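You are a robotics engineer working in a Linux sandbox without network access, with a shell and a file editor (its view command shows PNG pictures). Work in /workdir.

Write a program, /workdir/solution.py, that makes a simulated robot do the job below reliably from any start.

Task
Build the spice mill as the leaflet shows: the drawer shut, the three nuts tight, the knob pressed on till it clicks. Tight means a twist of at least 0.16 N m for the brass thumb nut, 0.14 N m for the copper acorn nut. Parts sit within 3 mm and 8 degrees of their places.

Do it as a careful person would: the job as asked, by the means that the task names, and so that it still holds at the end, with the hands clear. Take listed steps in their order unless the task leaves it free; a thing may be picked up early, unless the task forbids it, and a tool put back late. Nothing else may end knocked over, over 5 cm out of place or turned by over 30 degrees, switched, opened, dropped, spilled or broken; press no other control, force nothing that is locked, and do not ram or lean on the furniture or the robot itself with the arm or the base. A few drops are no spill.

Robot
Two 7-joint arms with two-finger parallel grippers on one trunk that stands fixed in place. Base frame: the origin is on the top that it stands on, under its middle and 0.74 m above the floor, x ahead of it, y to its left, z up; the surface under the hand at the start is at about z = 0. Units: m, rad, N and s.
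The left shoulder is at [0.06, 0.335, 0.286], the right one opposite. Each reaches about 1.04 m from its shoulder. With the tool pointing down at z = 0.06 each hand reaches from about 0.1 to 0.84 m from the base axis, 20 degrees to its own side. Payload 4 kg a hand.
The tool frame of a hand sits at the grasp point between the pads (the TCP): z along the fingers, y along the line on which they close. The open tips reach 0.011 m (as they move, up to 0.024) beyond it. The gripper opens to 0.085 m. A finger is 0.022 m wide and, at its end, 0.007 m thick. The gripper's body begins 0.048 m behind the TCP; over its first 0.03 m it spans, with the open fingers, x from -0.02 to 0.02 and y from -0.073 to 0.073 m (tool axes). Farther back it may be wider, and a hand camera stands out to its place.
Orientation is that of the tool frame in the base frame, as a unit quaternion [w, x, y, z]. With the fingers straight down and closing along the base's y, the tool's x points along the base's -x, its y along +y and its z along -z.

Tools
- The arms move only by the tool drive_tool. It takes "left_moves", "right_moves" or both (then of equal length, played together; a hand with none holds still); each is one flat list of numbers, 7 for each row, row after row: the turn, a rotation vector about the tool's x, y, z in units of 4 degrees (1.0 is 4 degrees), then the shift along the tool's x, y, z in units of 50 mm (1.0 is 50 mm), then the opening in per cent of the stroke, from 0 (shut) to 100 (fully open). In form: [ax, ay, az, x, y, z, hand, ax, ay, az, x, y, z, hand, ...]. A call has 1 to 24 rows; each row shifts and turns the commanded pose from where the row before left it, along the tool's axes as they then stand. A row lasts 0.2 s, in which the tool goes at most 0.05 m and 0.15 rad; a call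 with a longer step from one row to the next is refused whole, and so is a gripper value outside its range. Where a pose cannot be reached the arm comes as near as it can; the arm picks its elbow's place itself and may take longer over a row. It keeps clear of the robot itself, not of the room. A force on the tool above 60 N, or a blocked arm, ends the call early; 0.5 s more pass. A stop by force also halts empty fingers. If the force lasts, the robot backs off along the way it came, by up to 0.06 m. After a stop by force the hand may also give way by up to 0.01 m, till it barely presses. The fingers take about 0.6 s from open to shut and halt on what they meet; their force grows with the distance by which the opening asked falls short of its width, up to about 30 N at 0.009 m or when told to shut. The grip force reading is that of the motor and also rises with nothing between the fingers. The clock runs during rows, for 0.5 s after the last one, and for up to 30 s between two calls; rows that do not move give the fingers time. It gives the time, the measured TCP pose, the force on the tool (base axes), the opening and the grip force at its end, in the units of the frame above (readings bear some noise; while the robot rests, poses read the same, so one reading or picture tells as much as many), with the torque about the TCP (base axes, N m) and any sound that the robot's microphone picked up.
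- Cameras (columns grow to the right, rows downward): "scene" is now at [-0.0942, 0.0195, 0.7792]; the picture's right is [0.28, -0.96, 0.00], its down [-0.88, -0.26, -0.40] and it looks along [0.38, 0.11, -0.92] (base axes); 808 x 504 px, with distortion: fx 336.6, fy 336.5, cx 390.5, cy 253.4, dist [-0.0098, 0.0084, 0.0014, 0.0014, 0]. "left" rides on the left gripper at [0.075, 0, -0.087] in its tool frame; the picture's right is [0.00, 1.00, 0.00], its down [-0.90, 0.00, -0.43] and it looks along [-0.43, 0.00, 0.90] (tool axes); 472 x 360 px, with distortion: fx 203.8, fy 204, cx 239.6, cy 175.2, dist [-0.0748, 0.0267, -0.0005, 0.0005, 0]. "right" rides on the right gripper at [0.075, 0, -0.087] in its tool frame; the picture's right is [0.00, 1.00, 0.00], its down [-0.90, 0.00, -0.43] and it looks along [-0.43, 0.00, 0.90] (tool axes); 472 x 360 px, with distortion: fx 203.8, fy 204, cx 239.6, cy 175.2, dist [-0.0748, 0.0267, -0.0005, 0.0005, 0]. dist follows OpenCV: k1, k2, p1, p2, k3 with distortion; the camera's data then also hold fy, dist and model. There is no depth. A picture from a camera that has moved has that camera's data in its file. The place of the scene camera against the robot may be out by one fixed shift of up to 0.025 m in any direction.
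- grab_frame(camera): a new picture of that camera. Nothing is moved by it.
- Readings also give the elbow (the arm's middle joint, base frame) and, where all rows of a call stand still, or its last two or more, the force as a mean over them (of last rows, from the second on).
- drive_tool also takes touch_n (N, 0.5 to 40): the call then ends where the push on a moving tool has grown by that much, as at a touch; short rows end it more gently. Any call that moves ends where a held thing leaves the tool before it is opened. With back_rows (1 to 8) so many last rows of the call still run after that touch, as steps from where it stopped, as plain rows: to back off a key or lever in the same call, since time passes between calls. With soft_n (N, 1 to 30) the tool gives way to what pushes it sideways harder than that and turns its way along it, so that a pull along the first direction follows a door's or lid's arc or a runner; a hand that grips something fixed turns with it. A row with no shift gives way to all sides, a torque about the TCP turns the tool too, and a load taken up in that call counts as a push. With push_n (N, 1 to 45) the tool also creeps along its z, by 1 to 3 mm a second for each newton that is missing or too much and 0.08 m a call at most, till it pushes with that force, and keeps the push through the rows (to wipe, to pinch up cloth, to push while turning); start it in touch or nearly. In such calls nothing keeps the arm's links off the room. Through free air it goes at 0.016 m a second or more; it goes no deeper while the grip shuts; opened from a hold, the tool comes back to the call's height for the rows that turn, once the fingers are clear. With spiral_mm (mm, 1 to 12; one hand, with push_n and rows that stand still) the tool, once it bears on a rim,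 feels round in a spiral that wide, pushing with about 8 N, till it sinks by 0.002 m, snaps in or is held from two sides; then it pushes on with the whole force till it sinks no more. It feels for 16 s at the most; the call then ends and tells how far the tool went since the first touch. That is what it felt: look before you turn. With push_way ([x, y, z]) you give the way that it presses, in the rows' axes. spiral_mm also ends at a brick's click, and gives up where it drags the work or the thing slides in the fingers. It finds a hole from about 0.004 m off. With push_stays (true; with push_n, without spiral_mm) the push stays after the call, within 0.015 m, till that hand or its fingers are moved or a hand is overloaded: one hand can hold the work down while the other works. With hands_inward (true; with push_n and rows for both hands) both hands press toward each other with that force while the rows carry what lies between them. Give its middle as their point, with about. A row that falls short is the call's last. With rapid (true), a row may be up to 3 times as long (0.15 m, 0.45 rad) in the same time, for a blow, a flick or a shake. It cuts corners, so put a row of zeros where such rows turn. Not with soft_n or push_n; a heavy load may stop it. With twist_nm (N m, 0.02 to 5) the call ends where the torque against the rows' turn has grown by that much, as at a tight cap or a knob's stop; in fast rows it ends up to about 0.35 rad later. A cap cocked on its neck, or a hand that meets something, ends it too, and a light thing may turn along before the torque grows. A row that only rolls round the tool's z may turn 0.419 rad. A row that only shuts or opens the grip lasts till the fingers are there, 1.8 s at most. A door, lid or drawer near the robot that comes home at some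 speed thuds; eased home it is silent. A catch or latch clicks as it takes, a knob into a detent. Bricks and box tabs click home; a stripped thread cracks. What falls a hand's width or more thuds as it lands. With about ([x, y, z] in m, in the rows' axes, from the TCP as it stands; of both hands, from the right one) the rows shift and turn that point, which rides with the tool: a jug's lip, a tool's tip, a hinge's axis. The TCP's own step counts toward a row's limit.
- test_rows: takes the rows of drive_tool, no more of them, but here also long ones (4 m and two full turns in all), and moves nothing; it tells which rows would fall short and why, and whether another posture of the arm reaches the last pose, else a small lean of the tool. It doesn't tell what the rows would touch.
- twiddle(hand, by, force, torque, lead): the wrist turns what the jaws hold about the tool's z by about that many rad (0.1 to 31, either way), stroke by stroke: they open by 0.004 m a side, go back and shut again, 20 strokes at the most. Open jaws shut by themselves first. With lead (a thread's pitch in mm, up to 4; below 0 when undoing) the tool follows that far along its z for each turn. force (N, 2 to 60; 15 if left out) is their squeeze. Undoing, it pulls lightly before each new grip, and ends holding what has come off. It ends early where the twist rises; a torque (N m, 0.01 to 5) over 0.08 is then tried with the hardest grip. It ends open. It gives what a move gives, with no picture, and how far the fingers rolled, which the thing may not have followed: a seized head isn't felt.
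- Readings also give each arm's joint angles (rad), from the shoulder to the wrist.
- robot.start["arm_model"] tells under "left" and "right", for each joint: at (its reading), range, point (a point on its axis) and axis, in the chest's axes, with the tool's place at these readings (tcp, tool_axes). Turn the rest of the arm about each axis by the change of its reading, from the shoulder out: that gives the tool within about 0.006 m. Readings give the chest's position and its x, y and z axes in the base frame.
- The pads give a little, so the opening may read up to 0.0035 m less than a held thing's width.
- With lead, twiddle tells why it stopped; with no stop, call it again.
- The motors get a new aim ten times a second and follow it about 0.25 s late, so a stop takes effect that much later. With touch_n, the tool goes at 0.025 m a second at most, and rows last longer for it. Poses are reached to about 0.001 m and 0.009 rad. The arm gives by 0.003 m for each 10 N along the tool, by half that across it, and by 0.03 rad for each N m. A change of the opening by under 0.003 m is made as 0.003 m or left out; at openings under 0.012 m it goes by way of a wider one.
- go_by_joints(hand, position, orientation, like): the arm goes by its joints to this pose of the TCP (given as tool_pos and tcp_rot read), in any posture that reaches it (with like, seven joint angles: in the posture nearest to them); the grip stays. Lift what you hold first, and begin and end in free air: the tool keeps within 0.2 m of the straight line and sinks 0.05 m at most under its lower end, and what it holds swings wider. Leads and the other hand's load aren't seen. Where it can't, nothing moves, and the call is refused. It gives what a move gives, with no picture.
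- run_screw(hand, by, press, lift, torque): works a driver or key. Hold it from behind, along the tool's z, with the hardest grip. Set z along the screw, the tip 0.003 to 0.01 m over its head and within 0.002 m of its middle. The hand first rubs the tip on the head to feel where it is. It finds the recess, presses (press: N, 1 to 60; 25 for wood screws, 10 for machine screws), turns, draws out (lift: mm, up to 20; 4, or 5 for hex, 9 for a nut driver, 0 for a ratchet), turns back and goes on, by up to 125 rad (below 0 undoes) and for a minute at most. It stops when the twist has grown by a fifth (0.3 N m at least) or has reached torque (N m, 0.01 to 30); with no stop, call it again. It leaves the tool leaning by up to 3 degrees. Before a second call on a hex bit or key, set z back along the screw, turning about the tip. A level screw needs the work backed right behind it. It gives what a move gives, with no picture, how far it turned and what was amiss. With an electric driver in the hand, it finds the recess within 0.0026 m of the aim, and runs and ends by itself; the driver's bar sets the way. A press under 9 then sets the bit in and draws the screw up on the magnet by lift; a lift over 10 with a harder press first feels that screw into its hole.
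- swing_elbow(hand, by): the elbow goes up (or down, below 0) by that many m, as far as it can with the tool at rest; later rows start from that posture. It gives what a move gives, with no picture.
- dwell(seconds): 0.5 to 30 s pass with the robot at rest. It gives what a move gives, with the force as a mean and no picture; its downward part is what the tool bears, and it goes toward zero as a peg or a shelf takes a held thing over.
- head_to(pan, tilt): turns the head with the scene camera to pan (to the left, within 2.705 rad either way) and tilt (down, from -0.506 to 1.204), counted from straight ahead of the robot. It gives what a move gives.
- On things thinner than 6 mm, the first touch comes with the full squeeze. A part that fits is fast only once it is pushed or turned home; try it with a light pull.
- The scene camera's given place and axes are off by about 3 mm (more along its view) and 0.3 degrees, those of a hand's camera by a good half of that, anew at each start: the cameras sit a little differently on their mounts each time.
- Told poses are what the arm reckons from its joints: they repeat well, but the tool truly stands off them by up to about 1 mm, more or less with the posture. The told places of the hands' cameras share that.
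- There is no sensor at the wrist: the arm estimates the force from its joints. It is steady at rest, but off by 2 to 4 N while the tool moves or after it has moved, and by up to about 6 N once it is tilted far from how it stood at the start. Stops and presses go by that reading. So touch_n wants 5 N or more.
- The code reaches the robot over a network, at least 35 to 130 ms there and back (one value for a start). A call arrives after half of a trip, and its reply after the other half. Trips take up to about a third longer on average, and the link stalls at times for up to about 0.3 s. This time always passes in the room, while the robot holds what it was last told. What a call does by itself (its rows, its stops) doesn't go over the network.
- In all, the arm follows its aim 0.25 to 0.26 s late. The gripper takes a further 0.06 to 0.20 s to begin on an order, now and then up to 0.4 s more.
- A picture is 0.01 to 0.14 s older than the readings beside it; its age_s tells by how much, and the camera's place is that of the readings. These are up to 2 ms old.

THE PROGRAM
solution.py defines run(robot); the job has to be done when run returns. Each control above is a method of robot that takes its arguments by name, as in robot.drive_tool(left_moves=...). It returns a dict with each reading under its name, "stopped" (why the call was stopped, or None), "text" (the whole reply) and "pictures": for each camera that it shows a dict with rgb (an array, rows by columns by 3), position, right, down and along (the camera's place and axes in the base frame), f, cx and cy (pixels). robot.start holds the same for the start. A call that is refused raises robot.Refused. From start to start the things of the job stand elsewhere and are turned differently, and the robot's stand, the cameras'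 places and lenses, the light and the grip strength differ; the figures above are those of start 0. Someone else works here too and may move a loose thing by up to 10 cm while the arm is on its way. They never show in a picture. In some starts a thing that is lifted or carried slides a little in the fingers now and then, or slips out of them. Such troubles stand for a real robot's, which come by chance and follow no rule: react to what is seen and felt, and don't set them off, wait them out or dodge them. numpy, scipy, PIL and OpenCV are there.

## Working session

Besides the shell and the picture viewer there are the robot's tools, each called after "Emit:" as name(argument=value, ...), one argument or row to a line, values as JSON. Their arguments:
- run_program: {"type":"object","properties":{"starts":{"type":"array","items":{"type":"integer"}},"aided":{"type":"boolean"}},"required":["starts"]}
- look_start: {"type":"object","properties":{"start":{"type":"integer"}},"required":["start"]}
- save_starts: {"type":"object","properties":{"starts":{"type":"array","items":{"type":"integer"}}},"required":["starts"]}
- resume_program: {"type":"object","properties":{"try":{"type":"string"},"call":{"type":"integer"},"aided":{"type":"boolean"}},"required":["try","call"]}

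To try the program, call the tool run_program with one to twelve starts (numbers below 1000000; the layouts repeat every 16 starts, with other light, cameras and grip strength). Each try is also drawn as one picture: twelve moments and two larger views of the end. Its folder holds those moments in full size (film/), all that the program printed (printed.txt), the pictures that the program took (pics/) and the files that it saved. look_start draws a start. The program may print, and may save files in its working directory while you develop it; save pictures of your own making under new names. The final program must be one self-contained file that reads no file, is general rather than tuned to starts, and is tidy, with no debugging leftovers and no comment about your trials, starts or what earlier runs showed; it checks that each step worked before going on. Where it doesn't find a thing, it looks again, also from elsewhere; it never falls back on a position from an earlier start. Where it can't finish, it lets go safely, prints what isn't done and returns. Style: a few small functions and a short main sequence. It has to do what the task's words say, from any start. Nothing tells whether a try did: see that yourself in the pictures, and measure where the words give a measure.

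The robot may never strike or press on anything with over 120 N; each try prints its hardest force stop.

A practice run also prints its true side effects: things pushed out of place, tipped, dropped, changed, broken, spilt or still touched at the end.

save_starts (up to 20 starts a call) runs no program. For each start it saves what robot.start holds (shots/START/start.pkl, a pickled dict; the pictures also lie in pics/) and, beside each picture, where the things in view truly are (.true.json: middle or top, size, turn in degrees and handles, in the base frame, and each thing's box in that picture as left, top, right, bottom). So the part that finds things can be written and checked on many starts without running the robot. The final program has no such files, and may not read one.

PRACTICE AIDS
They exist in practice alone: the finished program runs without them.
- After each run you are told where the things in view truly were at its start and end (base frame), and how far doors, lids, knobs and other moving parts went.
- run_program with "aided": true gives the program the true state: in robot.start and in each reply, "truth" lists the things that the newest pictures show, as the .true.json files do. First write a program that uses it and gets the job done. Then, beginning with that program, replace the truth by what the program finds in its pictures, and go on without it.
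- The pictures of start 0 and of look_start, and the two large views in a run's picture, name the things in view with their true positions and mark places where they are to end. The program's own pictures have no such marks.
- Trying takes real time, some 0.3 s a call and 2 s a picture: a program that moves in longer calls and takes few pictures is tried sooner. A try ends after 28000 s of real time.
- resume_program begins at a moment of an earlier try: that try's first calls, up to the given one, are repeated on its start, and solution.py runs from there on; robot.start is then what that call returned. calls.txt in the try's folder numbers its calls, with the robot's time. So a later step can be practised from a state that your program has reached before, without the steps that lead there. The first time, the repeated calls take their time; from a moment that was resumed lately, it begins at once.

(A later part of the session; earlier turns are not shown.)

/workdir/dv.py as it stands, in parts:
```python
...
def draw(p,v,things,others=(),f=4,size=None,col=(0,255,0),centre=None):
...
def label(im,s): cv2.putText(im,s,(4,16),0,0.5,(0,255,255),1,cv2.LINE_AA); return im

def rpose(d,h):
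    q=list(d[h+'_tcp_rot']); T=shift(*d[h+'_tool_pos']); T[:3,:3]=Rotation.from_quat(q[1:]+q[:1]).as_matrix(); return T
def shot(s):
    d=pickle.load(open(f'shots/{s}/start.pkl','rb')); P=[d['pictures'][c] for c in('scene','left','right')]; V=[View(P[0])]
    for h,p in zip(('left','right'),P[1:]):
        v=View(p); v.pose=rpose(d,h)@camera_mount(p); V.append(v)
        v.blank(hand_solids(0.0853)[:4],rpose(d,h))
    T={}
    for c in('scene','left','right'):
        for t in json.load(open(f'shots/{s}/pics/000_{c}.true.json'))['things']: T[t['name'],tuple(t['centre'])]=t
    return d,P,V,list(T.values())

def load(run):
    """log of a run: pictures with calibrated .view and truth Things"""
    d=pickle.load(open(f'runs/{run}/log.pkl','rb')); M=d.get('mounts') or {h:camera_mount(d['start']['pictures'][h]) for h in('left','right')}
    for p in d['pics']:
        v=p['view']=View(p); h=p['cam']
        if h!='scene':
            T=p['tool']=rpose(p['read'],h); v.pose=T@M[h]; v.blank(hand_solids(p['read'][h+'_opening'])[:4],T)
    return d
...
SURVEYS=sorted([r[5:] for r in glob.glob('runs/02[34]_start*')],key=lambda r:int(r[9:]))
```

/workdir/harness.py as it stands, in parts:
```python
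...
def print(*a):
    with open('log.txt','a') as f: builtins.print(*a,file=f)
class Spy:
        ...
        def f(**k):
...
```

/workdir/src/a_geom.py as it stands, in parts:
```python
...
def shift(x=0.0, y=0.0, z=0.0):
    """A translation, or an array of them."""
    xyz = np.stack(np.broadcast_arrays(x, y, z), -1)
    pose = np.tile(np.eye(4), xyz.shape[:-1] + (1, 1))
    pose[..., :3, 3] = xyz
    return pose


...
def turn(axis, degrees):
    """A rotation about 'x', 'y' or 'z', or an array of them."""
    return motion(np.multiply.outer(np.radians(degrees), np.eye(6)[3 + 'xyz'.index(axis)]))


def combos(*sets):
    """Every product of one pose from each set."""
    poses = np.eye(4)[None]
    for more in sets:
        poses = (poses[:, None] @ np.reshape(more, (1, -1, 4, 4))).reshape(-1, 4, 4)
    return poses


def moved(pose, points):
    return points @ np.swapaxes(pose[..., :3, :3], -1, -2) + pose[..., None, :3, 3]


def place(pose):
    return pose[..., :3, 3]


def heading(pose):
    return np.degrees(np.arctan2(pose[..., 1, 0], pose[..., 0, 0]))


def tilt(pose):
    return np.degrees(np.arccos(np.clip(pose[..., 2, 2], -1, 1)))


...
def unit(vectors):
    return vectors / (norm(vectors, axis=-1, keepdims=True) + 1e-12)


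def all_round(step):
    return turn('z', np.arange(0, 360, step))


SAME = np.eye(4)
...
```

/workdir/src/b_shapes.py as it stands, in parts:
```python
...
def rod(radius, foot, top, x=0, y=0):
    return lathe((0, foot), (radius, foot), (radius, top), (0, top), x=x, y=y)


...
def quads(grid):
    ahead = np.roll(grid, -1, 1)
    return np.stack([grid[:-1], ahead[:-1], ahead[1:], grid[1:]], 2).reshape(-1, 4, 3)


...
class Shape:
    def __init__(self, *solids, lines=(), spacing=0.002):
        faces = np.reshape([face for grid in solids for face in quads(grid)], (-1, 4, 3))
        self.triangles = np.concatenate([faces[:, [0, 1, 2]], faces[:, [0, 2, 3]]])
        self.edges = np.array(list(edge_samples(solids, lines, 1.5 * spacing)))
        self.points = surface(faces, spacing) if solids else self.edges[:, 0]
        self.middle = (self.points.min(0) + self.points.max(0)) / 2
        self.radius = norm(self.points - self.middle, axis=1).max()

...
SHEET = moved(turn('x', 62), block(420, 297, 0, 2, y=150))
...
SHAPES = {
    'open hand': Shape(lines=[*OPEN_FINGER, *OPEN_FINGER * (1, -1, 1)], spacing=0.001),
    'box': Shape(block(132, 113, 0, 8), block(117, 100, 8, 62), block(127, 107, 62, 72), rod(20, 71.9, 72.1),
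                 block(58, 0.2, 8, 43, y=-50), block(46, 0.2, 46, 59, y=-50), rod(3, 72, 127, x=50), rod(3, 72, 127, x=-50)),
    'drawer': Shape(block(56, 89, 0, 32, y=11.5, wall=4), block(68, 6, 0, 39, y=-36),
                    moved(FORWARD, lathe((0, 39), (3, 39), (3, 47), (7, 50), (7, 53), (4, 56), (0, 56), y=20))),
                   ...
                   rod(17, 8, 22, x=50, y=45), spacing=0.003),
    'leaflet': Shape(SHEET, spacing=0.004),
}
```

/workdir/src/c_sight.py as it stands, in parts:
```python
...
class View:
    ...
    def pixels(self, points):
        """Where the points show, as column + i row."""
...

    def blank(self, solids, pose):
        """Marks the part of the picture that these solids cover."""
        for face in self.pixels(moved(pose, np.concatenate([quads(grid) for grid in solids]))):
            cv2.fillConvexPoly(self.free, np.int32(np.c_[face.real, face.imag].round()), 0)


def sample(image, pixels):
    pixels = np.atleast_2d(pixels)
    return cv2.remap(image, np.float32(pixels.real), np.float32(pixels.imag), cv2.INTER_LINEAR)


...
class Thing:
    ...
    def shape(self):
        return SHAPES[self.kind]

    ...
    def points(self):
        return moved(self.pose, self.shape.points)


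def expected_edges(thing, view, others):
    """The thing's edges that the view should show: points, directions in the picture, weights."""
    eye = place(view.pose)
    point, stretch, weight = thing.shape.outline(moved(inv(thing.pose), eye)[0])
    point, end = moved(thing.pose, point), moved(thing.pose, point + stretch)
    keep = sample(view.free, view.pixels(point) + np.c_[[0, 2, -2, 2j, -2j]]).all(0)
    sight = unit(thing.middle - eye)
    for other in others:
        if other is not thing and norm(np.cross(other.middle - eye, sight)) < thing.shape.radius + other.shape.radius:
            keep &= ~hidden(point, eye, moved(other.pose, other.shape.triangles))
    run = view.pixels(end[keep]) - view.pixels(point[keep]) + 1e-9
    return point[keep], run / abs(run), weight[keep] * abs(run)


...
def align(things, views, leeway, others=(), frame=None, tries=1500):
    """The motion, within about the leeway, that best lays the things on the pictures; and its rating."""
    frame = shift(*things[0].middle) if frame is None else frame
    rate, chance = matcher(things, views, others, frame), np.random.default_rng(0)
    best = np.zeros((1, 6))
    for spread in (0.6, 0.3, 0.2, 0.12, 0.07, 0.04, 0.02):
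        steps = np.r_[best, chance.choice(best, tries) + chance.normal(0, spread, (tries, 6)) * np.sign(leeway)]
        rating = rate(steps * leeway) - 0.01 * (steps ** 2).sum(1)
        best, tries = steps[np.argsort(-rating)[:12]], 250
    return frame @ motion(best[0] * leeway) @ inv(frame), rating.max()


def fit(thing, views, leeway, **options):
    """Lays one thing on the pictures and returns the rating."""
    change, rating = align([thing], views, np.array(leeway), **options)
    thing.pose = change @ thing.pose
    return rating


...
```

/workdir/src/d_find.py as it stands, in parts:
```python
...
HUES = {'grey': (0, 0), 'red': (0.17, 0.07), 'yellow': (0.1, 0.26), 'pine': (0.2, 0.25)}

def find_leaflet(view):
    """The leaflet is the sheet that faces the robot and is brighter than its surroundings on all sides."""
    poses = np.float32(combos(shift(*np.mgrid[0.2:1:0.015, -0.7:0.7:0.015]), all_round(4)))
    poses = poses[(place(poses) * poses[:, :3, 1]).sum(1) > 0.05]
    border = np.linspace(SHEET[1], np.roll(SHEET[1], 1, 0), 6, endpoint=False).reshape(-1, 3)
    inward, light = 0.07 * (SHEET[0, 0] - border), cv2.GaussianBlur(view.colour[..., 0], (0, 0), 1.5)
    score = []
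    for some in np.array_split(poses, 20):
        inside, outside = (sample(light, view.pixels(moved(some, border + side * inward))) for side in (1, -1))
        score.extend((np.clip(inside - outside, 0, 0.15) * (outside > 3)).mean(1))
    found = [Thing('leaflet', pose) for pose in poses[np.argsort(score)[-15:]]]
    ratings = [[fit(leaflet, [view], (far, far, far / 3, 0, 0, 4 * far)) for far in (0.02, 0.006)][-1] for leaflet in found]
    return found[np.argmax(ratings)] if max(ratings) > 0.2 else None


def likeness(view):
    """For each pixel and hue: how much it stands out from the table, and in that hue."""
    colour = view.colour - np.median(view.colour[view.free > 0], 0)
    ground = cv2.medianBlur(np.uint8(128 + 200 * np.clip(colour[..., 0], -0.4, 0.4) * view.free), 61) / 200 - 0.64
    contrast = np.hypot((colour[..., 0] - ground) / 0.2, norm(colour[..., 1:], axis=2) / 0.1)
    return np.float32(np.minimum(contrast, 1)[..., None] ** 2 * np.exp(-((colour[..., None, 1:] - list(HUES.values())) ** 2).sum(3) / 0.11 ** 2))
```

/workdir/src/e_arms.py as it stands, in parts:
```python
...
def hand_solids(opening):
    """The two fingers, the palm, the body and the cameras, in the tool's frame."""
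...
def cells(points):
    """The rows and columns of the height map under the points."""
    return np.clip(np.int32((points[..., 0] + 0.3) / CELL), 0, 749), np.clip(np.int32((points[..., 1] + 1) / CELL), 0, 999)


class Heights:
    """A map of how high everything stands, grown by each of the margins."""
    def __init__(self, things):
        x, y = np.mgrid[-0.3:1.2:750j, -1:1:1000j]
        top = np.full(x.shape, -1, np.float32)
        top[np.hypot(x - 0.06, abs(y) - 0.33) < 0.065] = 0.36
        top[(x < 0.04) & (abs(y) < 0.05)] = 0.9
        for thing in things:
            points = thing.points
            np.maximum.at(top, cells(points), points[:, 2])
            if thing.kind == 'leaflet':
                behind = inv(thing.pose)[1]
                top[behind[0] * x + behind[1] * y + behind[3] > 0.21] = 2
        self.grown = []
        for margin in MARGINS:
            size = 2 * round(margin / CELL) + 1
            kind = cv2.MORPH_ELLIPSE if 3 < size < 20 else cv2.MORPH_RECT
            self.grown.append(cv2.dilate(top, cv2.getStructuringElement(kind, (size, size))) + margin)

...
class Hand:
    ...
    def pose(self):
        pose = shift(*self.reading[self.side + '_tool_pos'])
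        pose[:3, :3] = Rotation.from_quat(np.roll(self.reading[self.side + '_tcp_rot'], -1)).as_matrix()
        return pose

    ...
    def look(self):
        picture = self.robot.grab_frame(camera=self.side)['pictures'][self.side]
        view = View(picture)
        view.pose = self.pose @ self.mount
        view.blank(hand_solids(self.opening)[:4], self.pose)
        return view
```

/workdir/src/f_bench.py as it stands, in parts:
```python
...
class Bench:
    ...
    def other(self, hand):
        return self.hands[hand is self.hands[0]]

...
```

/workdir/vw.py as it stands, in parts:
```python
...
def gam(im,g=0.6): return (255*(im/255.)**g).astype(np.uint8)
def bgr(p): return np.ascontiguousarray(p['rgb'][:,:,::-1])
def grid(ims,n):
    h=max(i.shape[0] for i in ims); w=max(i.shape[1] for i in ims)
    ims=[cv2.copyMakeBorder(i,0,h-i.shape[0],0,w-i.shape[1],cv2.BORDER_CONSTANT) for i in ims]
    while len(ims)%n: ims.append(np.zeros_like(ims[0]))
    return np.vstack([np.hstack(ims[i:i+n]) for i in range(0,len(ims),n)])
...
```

View /workdir/v/a.png

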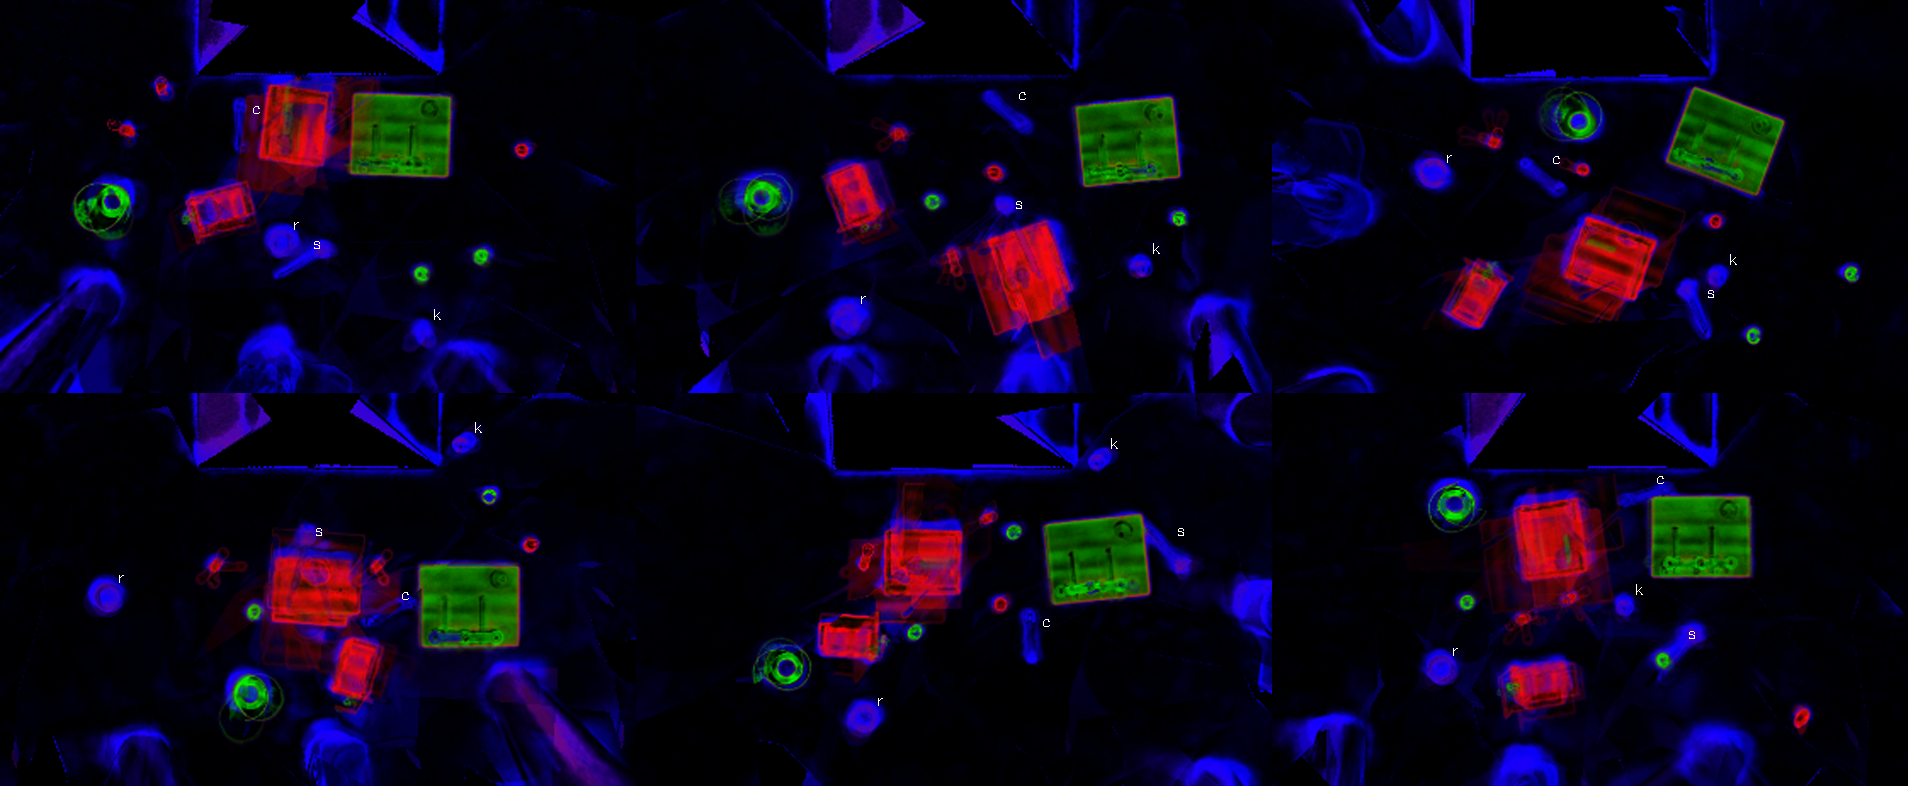

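```bash
cd /workdir; python - <<'E'
s=open('src/d_find.py').read()
a=s.index('HUES'); b=s.index('def find_leaflet'); c=s.index('def likeness')
s=s[:a]+'''GREY, RED, YELLOW = (0, 0), (0.17, 0.07), (0.13, 0.26)
# Large things first: the hue against the table's, and the tilts at which the thing may come to rest.
LOOKS = {'box': (RED, [0]), 'board': (YELLOW, [0]), 'drawer': (RED, [0]), 'hopper': (YELLOW, [0]), 'bridge': (YELLOW, [0]),
         'spindle': (GREY, [97, 75, 55, 35]), 'ring': (GREY, [0]), 'crank': (GREY, [0]), 'knob': (GREY, [0, 65]),
         'pillar': (RED, [0, 90]), 'acorn nut': (RED, [0, 90]), 'thumb nut': (YELLOW, [0, 90])}


'''+s[b:c]+'''def evidence(view, hue, known):
    """For each pixel: how much it stands out from the table in that hue, and how much it counts."""
    colour = view.colour - np.median(view.colour[view.free > 0], 0)
    ground = cv2.medianBlur(np.uint8(128 + 200 * np.clip(colour[..., 0], -0.4, 0.4) * view.free), 61) / 200 - 0.64
    contrast = np.hypot((colour[..., 0] - ground) / 0.2, norm(colour[..., 1:], axis=2) / 0.1)
    like = np.minimum(contrast, 1) ** 2 * np.exp(-((colour[..., 1:] - hue) ** 2).sum(2) / 0.12 ** 2)
    like *= view.free * view.clear_of([thing.triangles for thing in known if LOOKS.get(thing.kind, [hue])[0] == hue], 5)
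    return np.float32(np.dstack([like, np.maximum(like, view.free * view.clear_of([thing.triangles for thing in known], 5))]))


def guesses(kind, views, known, area):
    """The likeliest poses of such a thing at rest: those that fill the most of what shows in its hue."""
    (hue, tilts), shape, step = LOOKS[kind], SHAPES[kind], 0.004
    ground = moved(area, np.stack(np.mgrid[-0.64:0.64:step, -0.64:0.24:step, 0:1], -1)[:, :, 0])
    top = np.maximum(Heights(known).top[cells(ground)], 0)
    volume = np.zeros((8,) + top.shape + (2,), np.float32)
    for view in views:
        image = evidence(view, hue, known)
        for level, layer in enumerate(volume):
            layer += sample(image, view.pixels(np.float32(ground + (0, 0, 0.006 + 0.012 * level))))
    volume = volume[..., 0] / (volume[..., 1] + 0.7)
    rows, columns = np.nonzero(np.pad(volume.max(0)[24:-24, 24:-24] > 0.25, 24))
    volume = np.array([layer - 0.8 * cv2.GaussianBlur(layer, (0, 0), min(np.ptp(shape.points, axis=0)[:2]) / step / 1.5) for layer in volume])
    probes = np.random.default_rng(0).choice(shape.points, 60)
    scores, poses = [], []
    for rest in combos(all_round(10), turn('x', tilts), shift(*-shape.middle)):
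        rest[2, 3] -= moved(rest, shape.points)[:, 2].min()
        x, y, z = moved(rest, probes).T
        under = rows[:, None] + np.int32(np.round(x / step)), columns[:, None] + np.int32(np.round(y / step))
        lift = np.maximum((top[under] - z).max(1), 0)
        score = volume[(np.minimum(np.int32((z + lift[:, None]) / 0.012), 7), *under)].mean(1) * (lift < 0.08)
        for i in np.argsort(-score)[:150]:
            scores.append(score[i])
            poses.append(shift(*ground[rows[i], columns[i], :2], lift[i]) @ turn('z', heading(area)) @ rest)
    poses, chosen = np.array(poses)[np.argsort(scores)[::-1]], []
    ends = moved(poses, shape.ends)
    while len(poses) and len(chosen) < 30:
        chosen.append(poses[0])
        apart = norm(ends - ends[0], axis=2).max(1) > 0.008 + 0.2 * shape.radius
        poses, ends = poses[apart], ends[apart]
    return chosen


def find(kind, views, known, area):
    poses = guesses(kind, views, known, area)
    if kind == 'bridge':
        poses += [pose for thing in known if thing.kind == 'board' for pose in thing.pose @ shift(-0.012, [-0.05, -0.03, -0.01], 0.018)]
    found = [Thing(kind, pose) for pose in poses]
    ratings = []
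    for thing in found:
        loose = tilt(thing.pose) > 10
        ratings.append(fit(thing, views, (0.008, 0.008, 0.001 + 0.004 * loose, 0.2 * loose, 0.2 * loose, 0.12), others=known, tries=500) - 0.03 * loose)
    return found, ratings


'''
open('src/d_find.py','w').write(s)

s=open('src/c_sight.py').read()
a=s.index('    def blank'); b=s.index('def sample')
s=s[:a]+'''    def clear_of(self, solids, margin=1):
        """The part of the picture that none of these sets of faces covers."""
        clear = np.ones_like(self.free)
        for faces in solids:
            for face in self.pixels(faces):
                cv2.fillConvexPoly(clear, np.int32(np.c_[face.real, face.imag].round()), 0)
        return cv2.erode(clear, np.ones((margin, margin)))


'''+s[b:]
s=s.replace('''        return moved(self.pose, self.shape.points)
''','''        return moved(self.pose, self.shape.points)

    @property
    def triangles(self):
        return moved(self.pose, self.shape.triangles)
''').replace("moved(other.pose, other.shape.triangles)","other.triangles")
open('src/c_sight.py','w').write(s)
s=open('src/e_arms.py').read()
s=s.replace("view.blank(hand_solids(self.opening)[:4], self.pose)","view.free &= view.clear_of([moved(self.pose, quads(grid)) for grid in hand_solids(self.opening)[:4]])")
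s=s.replace("        self.grown = []","        self.top, self.grown = top, []")
open('src/e_arms.py','w').write(s)
s=open('src/b_shapes.py').read()
s=s.replace("""        self.radius = norm""","""        self.round = len(solids) == 1 and solids[0].shape[1] > 4
        self.ends = np.array([self.points.min(0), self.points.max(0)]) * (not self.round, not self.round, 1)
        self.radius = norm""")
open('src/b_shapes.py','w').write(s)
s=open('dv.py').read()
s=s.replace("v.blank(hand_solids(0.0853)[:4],rpose(d,h))","blank(v,.0853,rpose(d,h))").replace("v.blank(hand_solids(p['read'][h+'_opening'])[:4],T)","blank(v,p['read'][h+'_opening'],T)")
s+="\ndef blank(v,w,T): v.free &= v.clear_of([moved(T, quads(grid)) for grid in hand_solids(w)[:4]])\n"
open('dv.py','w').write(s)
E
cat > t7.py <<'E'
from dv import *
for r in [SURVEYS[int(i)] for i in sys.argv[1:]] or SURVEYS:
    d=load(r); T=[Thing(*a) for a in pickle.load(open(f'runs/{r}/T.pkl','rb'))]; V=[p['view'] for p in d['pics'][1:]]
    known=[t for t in T if t.kind=='leaflet']; area=known[0].pose; out=[]; t0=time.time()
    for k in LOOKS:
        for n in range(1+(k in('pillar','thumb nut'))):
            F,R=find(k,V,known,area); R=np.array(R)
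            def err(f):
                e=moved(f.pose,f.shape.ends)
                return min(norm(e-moved(t.pose@S,f.shape.ends),axis=1).max() for t in T if t.kind==k for S in([SAME,turn('z',180)] if k=='bridge' else [SAME]))
            E=np.array([err(f) for f in F]); ok=E<.008; b=R.argmax(); known.append(F[b])
            out.append(f"{k[:4]}{'' if ok[b] else '!!!'} #{ok.argmax() if ok.any() else '-'} {100*R[ok].max(initial=0):.0f}/{100*R[~ok].max(initial=0):.0f}")
    print(r[9:],*out,round(time.time()-t0),'s',flush=True)
E
python t7.py 0 4 12
```

```text
0 box #0 37/34 boar #1 36/22 draw #1 38/28 hopp #0 41/10 brid #30 26/9 spin #17 28/25 ring #0 40/18 cran #3 32/23 knob #3 44/29 pill #0 33/11 pill #0 33/11 acor #0 41/25 thum #0 40/32 thum #0 38/32 35 s
4 box!!! #0 33/34 boar #1 38/28 draw #1 36/25 hopp #0 42/9 brid #30 36/11 spin #2 32/18 ring #0 44/19 cran #1 30/20 knob #1 48/37 pill #0 37/15 pill #0 34/15 acor #0 39/22 thum #0 39/30 thum #2 37/25 33 sTraceback (most recent call last):
  File "/workdir/t7.py", line 7, in <module>
    F,R=find(k,V,known,area); R=np.array(R)
        ~~~~^^^^^^^^^^^^^^^^
  File "/workdir/src/d_find.py", line 69, in find
    poses = guesses(kind, views, known, area)
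  File "/workdir/src/d_find.py", line 54, in guesses
    lift = np.maximum((top[under] - z).max(1), 0)
                       ~~~^^^^^^^
IndexError: index 320 is out of bounds for axis 0 with size 320
```

```bash
cd /workdir; sed -i 's/\[24:-24, 24:-24\] > 0.25, 24/[28:-28, 28:-28] > 0.25, 28/' src/d_find.py; (python t7.py 1 2 3 5 6 7 > o1.txt &  python t7.py 8 9 10 11 12 13 > o2.txt; wait); cat o1.txt o2.txt
cat > t6.py <<'E'
from dv import *
ims=[]
for r in SURVEYS:
    d=load(r); T=[Thing(*a) for a in pickle.load(open(f'runs/{r}/T.pkl','rb'))]; B=[t for t in T if t.kind=='box'][0]
    for S in(SAME,turn('z',180)):
        F=B.pose@S; o=moved(F,np.array([0,-.05,.036]))[0]
        p=max(d['pics'][1:],key=lambda p:-unit(place(p['view'].pose)-o)@F[:3,1]*sample(p['view'].free,p['view'].pixels(o))[0,0])
        z,x=np.mgrid[.08:-.01:-.0006,-.07:.07:.0006]
        ims.append(label(gam(sample(bgr(p),p['view'].pixels(moved(F,np.stack([x,0*x-.05,z],-1)))),.55),f"{r[9:]} {-unit(place(p['view'].pose)-o)@F[:3,1]:.2f}"))
cv2.imwrite('v/a.png',grid(ims,8))
E
python t6.py
```

```text
1 box #1 40/38 boar #1 40/26 draw #0 37/30 hopp #0 43/13 brid #30 29/7 spin!!! #- 0/20 ring #0 37/14 cran #2 27/24 knob #3 51/37 pill #0 38/15 pill #0 33/15 acor #0 47/30 thum #0 43/30 thum #0 31/27 75 s
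2 box!!! #0 33/35 boar #1 37/23 draw #1 33/27 hopp #0 42/11 brid #30 28/11 spin #13 22/17 ring #0 42/17 cran #13 31/23 knob #0 47/37 pill #0 31/10 pill #0 28/10 acor #0 40/25 thum #0 41/28 thum #0 33/26 80 s
3 box!!! #0 36/39 boar #1 35/22 draw #1 34/28 hopp #0 37/9 brid #30 25/9 spin #1 27/18 ring #0 38/15 cran #1 24/20 knob #1 37/24 pill #0 32/14 pill #3 31/14 acor #0 37/22 thum #0 35/29 thum #0 32/29 87 s
5 box #2 33/32 boar #1 32/21 draw #0 34/26 hopp #0 39/11 brid #30 28/9 spin #14 28/27 ring #0 31/16 cran #0 26/19 knob #0 49/34 pill #0 33/12 pill #0 31/12 acor #0 31/22 thum #0 36/25 thum #0 33/23 68 s
6 box #0 37/33 boar #2 38/27 draw #0 36/29 hopp #0 39/9 brid #30 32/11 spin #8 21/20 ring #0 44/15 cran #0 31/19 knob #0 49/39 pill #0 34/15 pill #0 29/15 acor #0 38/24 thum #0 36/29 thum #0 34/29 71 s
7 box #2 38/38 boar #1 36/24 draw #0 39/31 hopp #0 41/16 brid #30 29/14 spin #18 24/15 ring #0 35/16 cran #6 33/22 knob #2 50/38 pill #0 31/11 pill #0 30/11 acor #0 37/20 thum #0 39/28 thum #0 36/27 46 s
9 box #9 34/32 boar #0 34/21 draw #2 35/26 hopp #0 47/14 brid #30 32/11 spin!!! #- 0/23 ring #0 38/24 cran #7 32/26 knob #3 45/37 pill #0 35/11 pill #1 34/11 acor #0 35/21 thum #0 39/29 thum #0 37/29 72 s
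11 box #1 41/36 boar #0 37/25 draw #2 37/32 hopp #0 43/9 brid #30 34/9 spin #0 34/20 ring #0 41/15 cran #1 35/26 knob #1 51/39 pill #0 36/15 pill #0 36/15 acor #0 41/23 thum #2 42/35 thum #0 41/35 71 s
12 box #8 38/36 boar #0 37/26 draw #2 36/26 hopp #0 52/10 brid #30 31/8 spin #1 25/20 ring #0 41/37 cran #2 33/25 knob #2 45/31 pill #0 36/10 pill #0 34/10 acor #0 37/21 thum #0 39/28 thum #0 38/26 73 s
13 box #0 31/28 boar #1 36/22 draw #0 34/25 hopp #0 39/13 brid #30 28/8 spin!!! #- 0/20 ring #0 33/12 cran #5 35/30 knob #1 42/28 pill #0 32/8 pill #0 28/11 acor #0 39/24 thum #0 39/28 thum #0 34/28 70 s
14 box #3 34/31 boar #1 33/23 draw #1 34/27 hopp #0 43/15 brid #30 29/10 spin #2 28/22 ring #0 36/23 cran!!! #- 0/17 knob #2 44/36 pill #0 29/11 pill #0 28/11 acor #0 33/23 thum #0 34/29 thum #9 31/25 66 s
15 box!!! #1 34/37 boar #1 39/28 draw #1 41/30 hopp #0 48/12 brid #30 33/7 spin #24 31/28 ring #0 39/14 cran!!! #11 25/27 knob #1 44/35 pill #0 33/15 pill #0 28/15 acor #0 39/21 thum #1 40/30 thum #0 38/31 56 s
```

View /workdir/v/a.png

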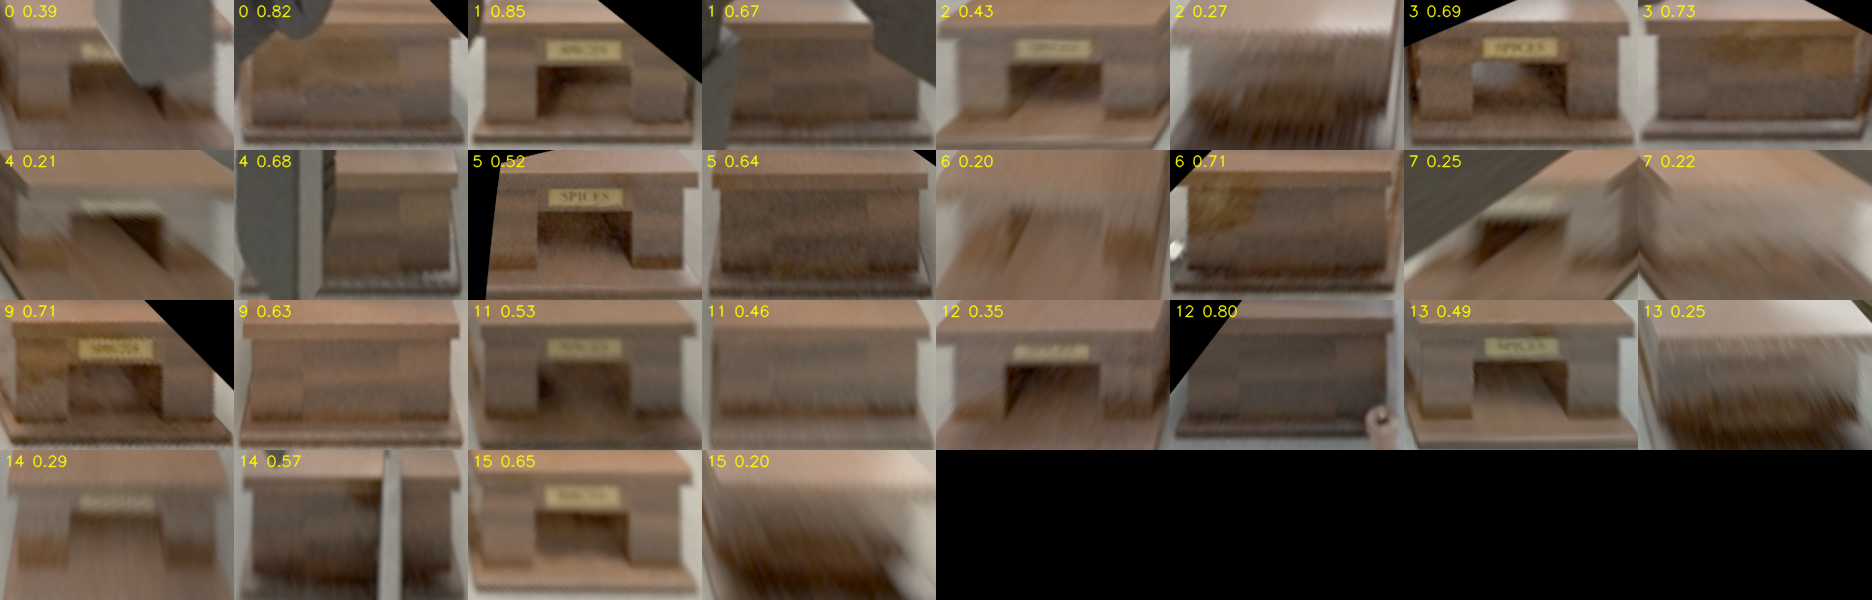

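```bash
cd /workdir; export OMP_NUM_THREADS=1 OPENBLAS_NUM_THREADS=1; sed -i '1i import os; os.environ["OPENBLAS_NUM_THREADS"]="1"; os.environ["OMP_NUM_THREADS"]="1"; import cv2; cv2.setNumThreads(1)' dv.py; python -m cProfile -s tottime t7.py 0 | head -22
```

```text
0 box #0 37/34 boar #1 36/22 draw #1 38/28 hopp #0 41/10 brid #30 26/9 spin #17 28/25 ring #0 40/18 cran #3 32/23 knob #3 44/29 pill #0 33/11 pill #0 33/11 acor #0 41/25 thum #0 40/32 thum #0 38/32 39 s
         25264657 function calls (25249954 primitive calls) in 40.199 seconds

   Ordered by: internal time

   ncalls  tottime  percall  cumtime  percall filename:lineno(function)
       14    7.866    0.562   27.540    1.967 d_find.py:35(guesses)
    19241    5.004    0.000    5.004    0.000 {remap}
   431781    3.567    0.000    5.025    0.000 _index_tricks_impl.py:344(__getitem__)
    68303    3.037    0.000    3.037    0.000 {method 'reduce' of 'numpy.ufunc' objects}
    16292    2.196    0.000    2.494    0.000 c_sight.py:20(pixels)
    17969    1.288    0.000    5.431    0.000 c_sight.py:93(<genexpr>)
   125104    0.874    0.000    2.812    0.000 a_geom.py:30(motion)
      112    0.819    0.007    8.571    0.077 d_find.py:25(evidence)
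   249747    0.764    0.000    3.844    0.000 a_geom.py:22(shift)
  2720305    0.748    0.000    0.748    0.000 {built-in method numpy.array}
      232    0.717    0.003    6.403    0.028 c_sight.py:29(clear_of)
   249892    0.711    0.000    0.877    0.000 shape_base.py:380(stack)
     9171    0.538    0.000    1.783    0.000 b_shapes.py:58(hidden)
   374459    0.514    0.000    0.718    0.000 _twodim_base_impl.py:176(eye)
    50476    0.510    0.000    0.591    0.000 a_geom.py:51(moved)
    13325    0.422    0.000    0.530    0.000 _linalg.py:557(inv)
```

```bash
cd /workdir; python - <<'E'
s=open('src/d_find.py').read()
c=s.index('def evidence')
s=s[:c]+'''def likeness(view, hue):
    """For each pixel, how much it stands out from the table in that hue."""
    colour = view.colour - np.median(view.colour[view.free > 0], 0)
    relief = cv2.morphologyEx(colour[..., 0], cv2.MORPH_GRADIENT, np.ones((3, 3)))
    relief = cv2.morphologyEx(np.maximum(relief - np.median(relief), 0), cv2.MORPH_CLOSE, np.ones((7, 7)))
    contrast = np.minimum((relief / 0.12) ** 2 + (colour[..., 1:] ** 2).sum(2) / 0.1 ** 2, 1)
    return np.float32(view.free * contrast * np.exp(-((colour[..., 1:] - hue) ** 2).sum(2) / 0.12 ** 2))


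class Search:
    """Finds things in a set of views, one after the other; what is found is then left out of the pictures."""
    STEP, LAYER, LAYERS = 0.004, 0.012, 8

    def __init__(self, views, known, area):
        self.views, self.known, self.area = views, [], area
        self.ground = moved(area, np.stack(np.mgrid[-0.68:0.68:self.STEP, -0.68:0.28:self.STEP, 0:1], -1)[:, :, 0])
        layers = np.concatenate([self.ground + (0, 0, (i + 0.5) * self.LAYER) for i in range(self.LAYERS)])
        self.pixels = [np.complex64(view.pixels(layers)) for view in views]
        self.images = [np.dstack([*(likeness(view, hue) for hue in HUES), view.free]) for view in views]
        for thing in known:
            self.add(thing)

    def add(self, thing):
        self.known.append(thing)
        channels = [HUES.index(LOOKS[thing.kind][0]), 3] if thing.kind in LOOKS else slice(4)
        for view, image in zip(self.views, self.images):
            image[..., channels] *= cv2.erode(view.clear_of(thing.triangles), np.ones((5, 5)))[..., None]

    def volume(self, channel):
        """How much each spot over the table shows in one hue, in the views that see it."""
        total = sum(sample(np.dstack([image[..., channel], np.maximum(image[..., channel], image[..., 3])]), pixels)
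                    for image, pixels in zip(self.images, self.pixels))
        return (total[..., 0] / (total[..., 1] + 0.7)).reshape(self.LAYERS, *self.ground.shape[:2])

    def guesses(self, kind):
        """Poses of such a thing at rest, and how well each fills a blot of its hue."""
        (hue, tilts), shape = LOOKS[kind], SHAPES[kind]
        volume, top = self.volume(HUES.index(hue)), np.maximum(Heights(self.known).top[cells(self.ground)], 0)
        spots = np.flatnonzero(np.pad(volume[:5].max(0)[28:-28, 28:-28] > 0.25, 28))
        blur = np.ptp(shape.points[:, 1]) / self.STEP / 1.5
        volume = np.ravel([layer - 0.8 * cv2.GaussianBlur(layer, (0, 0), blur) for layer in volume])
        probes, scores, poses = np.random.default_rng(0).choice(shape.points, 60), [], []
        for degrees in tilts:
            rest = turn('x', degrees) @ shift(*-shape.middle)
            rest[2, 3] -= moved(rest, shape.points)[:, 2].min()
            for pose in all_round(360 if shape.round and not degrees else 10) @ rest:
                x, y, z = np.float32(moved(pose, probes)).T
                under = spots[:, None] + np.int32(np.round(x / self.STEP) * top.shape[1] + np.round(y / self.STEP))
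                lift = np.maximum((top.ravel()[under] - z).max(1), 0)
                layer = np.minimum(np.int32((z + lift[:, None]) / self.LAYER), self.LAYERS - 1)
                score = volume[layer * top.size + under].mean(1) * (lift < 0.08)
                best = np.argsort(-score)[:300]
                scores.extend(score[best])
                poses.extend(shift(*self.ground.reshape(-1, 3)[spots[best], :2].T, lift[best]) @ turn('z', heading(self.area)) @ pose)
        return np.array(poses), np.array(scores)

    def find(self, kind):
        poses, scores = self.guesses(kind)
        ends, found = moved(poses, SHAPES[kind].ends), []
        while len(found) < 20 * len(LOOKS[kind][1]) and scores.max(initial=0) > 0.04:
            best = scores.argmax()
            found.append((Thing(kind, poses[best]), scores[best]))
            scores[norm(ends - ends[best], axis=2).max(1) < 0.008 + 0.2 * SHAPES[kind].radius] = 0
        if kind == 'bridge':
            found += [(Thing(kind, pose), 0.3) for thing in self.known if thing.kind == 'board' for pose in thing.pose @ shift(-0.012, [-0.05, -0.035, -0.02], 0.018)]
        ratings = []
        for thing, score in found:
            loose = tilt(thing.pose) > 10
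            ratings.append(fit(thing, self.views, (0.008, 0.008, 0.001 + 0.005 * loose, 0.2 * loose, 0.2 * loose, 0.12), others=self.known, tries=400) - 0.03 * loose)
        return [f[0] for f in found], ratings, [f[1] for f in found]


'''
s=s.replace("GREY, RED, YELLOW = ","HUES = GREY, RED, YELLOW = ")
s=s.replace("'spindle': (GREY, [97, 75, 55, 35]), 'ring': (GREY, [0]),","'ring': (GREY, [0]), 'spindle': (GREY, [95, 65, 35]),")
open('src/d_find.py','w').write(s)

s=open('src/c_sight.py').read()
a=s.index('    def clear_of'); b=s.index('def sample')
s=s[:a]+'''    def clear_of(self, faces):
        """The part of the picture that none of these faces covers."""
        clear, pixels = np.ones_like(self.free), self.pixels(faces).round()
        for face in np.int32(np.dstack([pixels.real, pixels.imag])):
            cv2.fillConvexPoly(clear, face, 0)
        return clear


'''+s[b:]
s=s.replace("best, tries = steps[np.argsort(-rating)[:12]], 250","best, count = steps[np.argsort(-rating)[:12]], min(tries // 4, 250)").replace("chance.choice(best, tries) + chance.normal(0, spread, (tries, 6))","chance.choice(best, count) + chance.normal(0, spread, (count, 6))").replace("    best = np.zeros((1, 6))\n","    best, count = np.zeros((1, 6)), tries\n")
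open('src/c_sight.py','w').write(s)
s=open('src/e_arms.py').read()
s=s.replace("view.free &= view.clear_of([moved(self.pose, quads(grid)) for grid in hand_solids(self.opening)[:4]])","for grid in hand_solids(self.opening)[:4]:\n            view.free &= view.clear_of(moved(self.pose, quads(grid)))")
s=s.replace("""        top[np.hypot(x - 0.06, abs(y) - 0.33) < 0.065] = 0.36
        top[(x < 0.04) & (abs(y) < 0.05)] = 0.9
""","")
open('src/e_arms.py','w').write(s)
s=open('src/b_shapes.py').read()
s=s.replace("    'leaflet': Shape(SHEET, spacing=0.004),\n","    'leaflet': Shape(SHEET, spacing=0.004),\n    'robot': Shape(rod(55, 0, 400, x=60, y=330), rod(55, 0, 400, x=60, y=-330), rod(50, 0, 400, x=-10), spacing=0.005),\n")
open('src/b_shapes.py','w').write(s)
s=open('dv.py').read()
s=s.replace("v.free &= v.clear_of([moved(T, quads(grid)) for grid in hand_solids(w)[:4]])","v.free &= v.clear_of(np.concatenate([moved(T, quads(grid)) for grid in hand_solids(w)[:4]]))")
open('dv.py','w').write(s)
E
cat > t7.py <<'E'
from dv import *
for r in [SURVEYS[int(i)] for i in sys.argv[1:]] or SURVEYS:
    d=load(r); T=[Thing(*a) for a in pickle.load(open(f'runs/{r}/T.pkl','rb'))]; V=[p['view'] for p in d['pics'][1:]]
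    known=[t for t in T if t.kind=='leaflet']+[Thing('robot',SAME)]; out=[]; t0=time.time(); S=Search(V,known,known[0].pose)
    for k in LOOKS:
        for n in range(1+(k in('pillar','thumb nut'))):
            F,R,C=S.find(k); R=np.array(R); C=np.array(C)
            def err(f):
                e=moved(f.pose,f.shape.ends)
                return min(norm(e-moved(t.pose@S,f.shape.ends),axis=1).max() for t in T if t.kind==k for S in([SAME,turn('z',180)] if k in('bridge','box') else [SAME]))
            E=np.array([err(f) for f in F]); ok=E<.008; b=R.argmax(); S.add(F[b]); w=(R*(E>.02)).argmax(); g=(R*ok).argmax()
            if k not in('box','board','hopper','bridge','pillar') or not ok[b]: out.append(f"{k[:4]}{'' if ok[b] else '!!!'} #{ok.argmax() if ok.any() else '-'} {100*R[g]:.0f},{100*C[g]:.0f}/{100*R[w]:.0f},{100*C[w]:.0f}")
    print(r[9:],*out,round(time.time()-t0),'s',flush=True)
E
(python t7.py 0 1 2 3 4 5 6 > o1.txt &  python t7.py 7 8 9 10 11 12 13 > o2.txt; wait); cat o1.txt o2.txt
```

```text
0 draw #0 39,50/27,48 ring #0 40,44/12,38 spin #1 33,41/23,39 cran #1 32,39/24,39 knob #5 44,46/24,38 acor #0 41,31/22,29 thum #1 40,33/8,22 thum #0 37,32/8,22 13 s
1 draw #0 37,37/30,42 ring #0 36,49/13,34 spin!!! #- 11,37/19,33 cran #1 34,35/25,36 knob #5 51,45/35,46 acor #0 46,33/30,33 thum #2 43,35/7,23 thum #7 30,26/7,23 14 s
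2 draw #1 35,45/27,47 ring #0 41,45/14,29 spin #0 22,40/16,30 cran #0 31,32/23,31 knob #7 48,40/33,38 acor #2 39,22/25,31 thum #0 40,35/40,35 thum #2 34,30/10,14 13 s
3 draw #1 34,40/27,42 ring #0 38,42/12,37 spin #0 26,46/18,37 cran #0 24,37/20,27 knob #8 38,44/24,35 acor #0 37,35/22,26 thum #0 35,31/7,21 thum #0 33,18/12,18 12 s
4 draw #1 36,49/25,52 ring #0 43,44/12,27 spin #1 31,38/19,29 cran #1 30,29/19,29 knob #7 49,40/35,30 acor #0 39,36/21,19 thum #1 39,33/4,18 thum #3 37,31/10,15 12 s
5 draw #0 34,46/26,42 ring #0 32,44/10,26 spin #0 26,37/25,43 cran #0 27,31/19,33 knob #3 49,37/30,36 acor #0 32,35/21,24 thum #0 35,35/8,21 thum #0 32,31/9,18 13 s
6 draw #0 36,49/29,44 ring #0 43,45/14,32 spin #1 24,29/17,40 cran #0 31,33/20,25 knob #2 49,44/28,42 acor #0 38,33/23,32 thum #0 36,31/6,17 thum #4 34,20/15,16 13 s
7 draw #0 39,44/31,42 ring #0 35,41/11,31 spin #1 25,40/15,29 cran #3 34,31/22,30 knob #5 50,42/25,36 acor #0 37,32/19,23 thum #0 39,34/10,21 thum #0 36,27/14,15 13 s
9 draw #2 35,38/26,38 ring #0 38,47/31,26 spin #31 26,29/13,33 cran #1 37,30/26,31 knob #4 44,41/35,42 acor #0 35,30/21,27 thum #0 38,24/37,31 thum #0 37,31/10,13 13 s
11 draw #1 37,44/32,45 ring #0 42,44/14,33 spin #0 33,44/18,32 cran #0 35,36/26,34 knob #7 50,37/37,32 acor #0 41,37/24,21 thum #4 42,28/10,20 thum #4 40,26/10,20 12 s
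12 draw #2 32,43/26,47 ring #0 41,42/13,34 spin #1 27,38/19,28 cran #0 34,34/25,33 knob #1 45,38/29,44 acor #0 37,35/21,22 thum #0 39,29/17,17 thum #0 39,35/17,17 14 s
13 draw #0 34,49/25,48 ring #0 33,48/11,41 spin!!! #25 19,30/16,29 cran #0 38,29/29,27 knob #7 42,43/18,37 acor #0 39,34/24,31 thum #0 40,31/6,19 thum #0 34,35/10,17 15 s
14 draw #1 34,41/26,49 ring #0 37,47/12,32 spin #0 28,37/15,32 cran #1 19,26/17,23 knob #5 45,40/32,39 acor #0 33,30/23,23 thum #2 34,32/10,15 thum #8 31,16/13,15 15 s
15 draw #1 41,38/30,38 ring #0 39,45/11,33 spin #0 30,43/25,29 cran!!! #5 24,28/26,30 knob #6 43,41/26,38 acor #0 38,25/22,24 thum #1 39,32/12,18 thum #1 39,33/13,15 14 s
```

```bash
cd /workdir; cat > t6.py <<'E'
from dv import *
ims=[]
for i,k in((1,'spindle'),(11,'spindle'),(12,'crank'),(13,'crank')):
    r=SURVEYS[i]; d=load(r); T=[Thing(*a) for a in pickle.load(open(f'runs/{r}/T.pkl','rb'))]; t=[t for t in T if t.kind==k][0]
    print(tilt(t.pose),t.middle,t.points[:,2].min())
    P=sorted(d['pics'][1:],key=lambda p:-expected_edges(t,p['view'],T)[2].sum())[:5]
    ims+=[cv2.resize(draw(p,p['view'],[t],T),(300,300),interpolation=cv2.INTER_AREA) for p in P]
cv2.imwrite('v/a.png',grid(ims,5))
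E
python t6.py
```

```text
85.40216925997517 [ 0.2527 -0.2559  0.0169] -0.0018608573682565733
90.18846980641577 [ 0.3012 -0.2514  0.0118] -0.003153496488037706
0.0 [ 0.2384 -0.1427  0.012 ] 0.0
0.0 [0.4133 0.0971 0.012 ] 0.0
```

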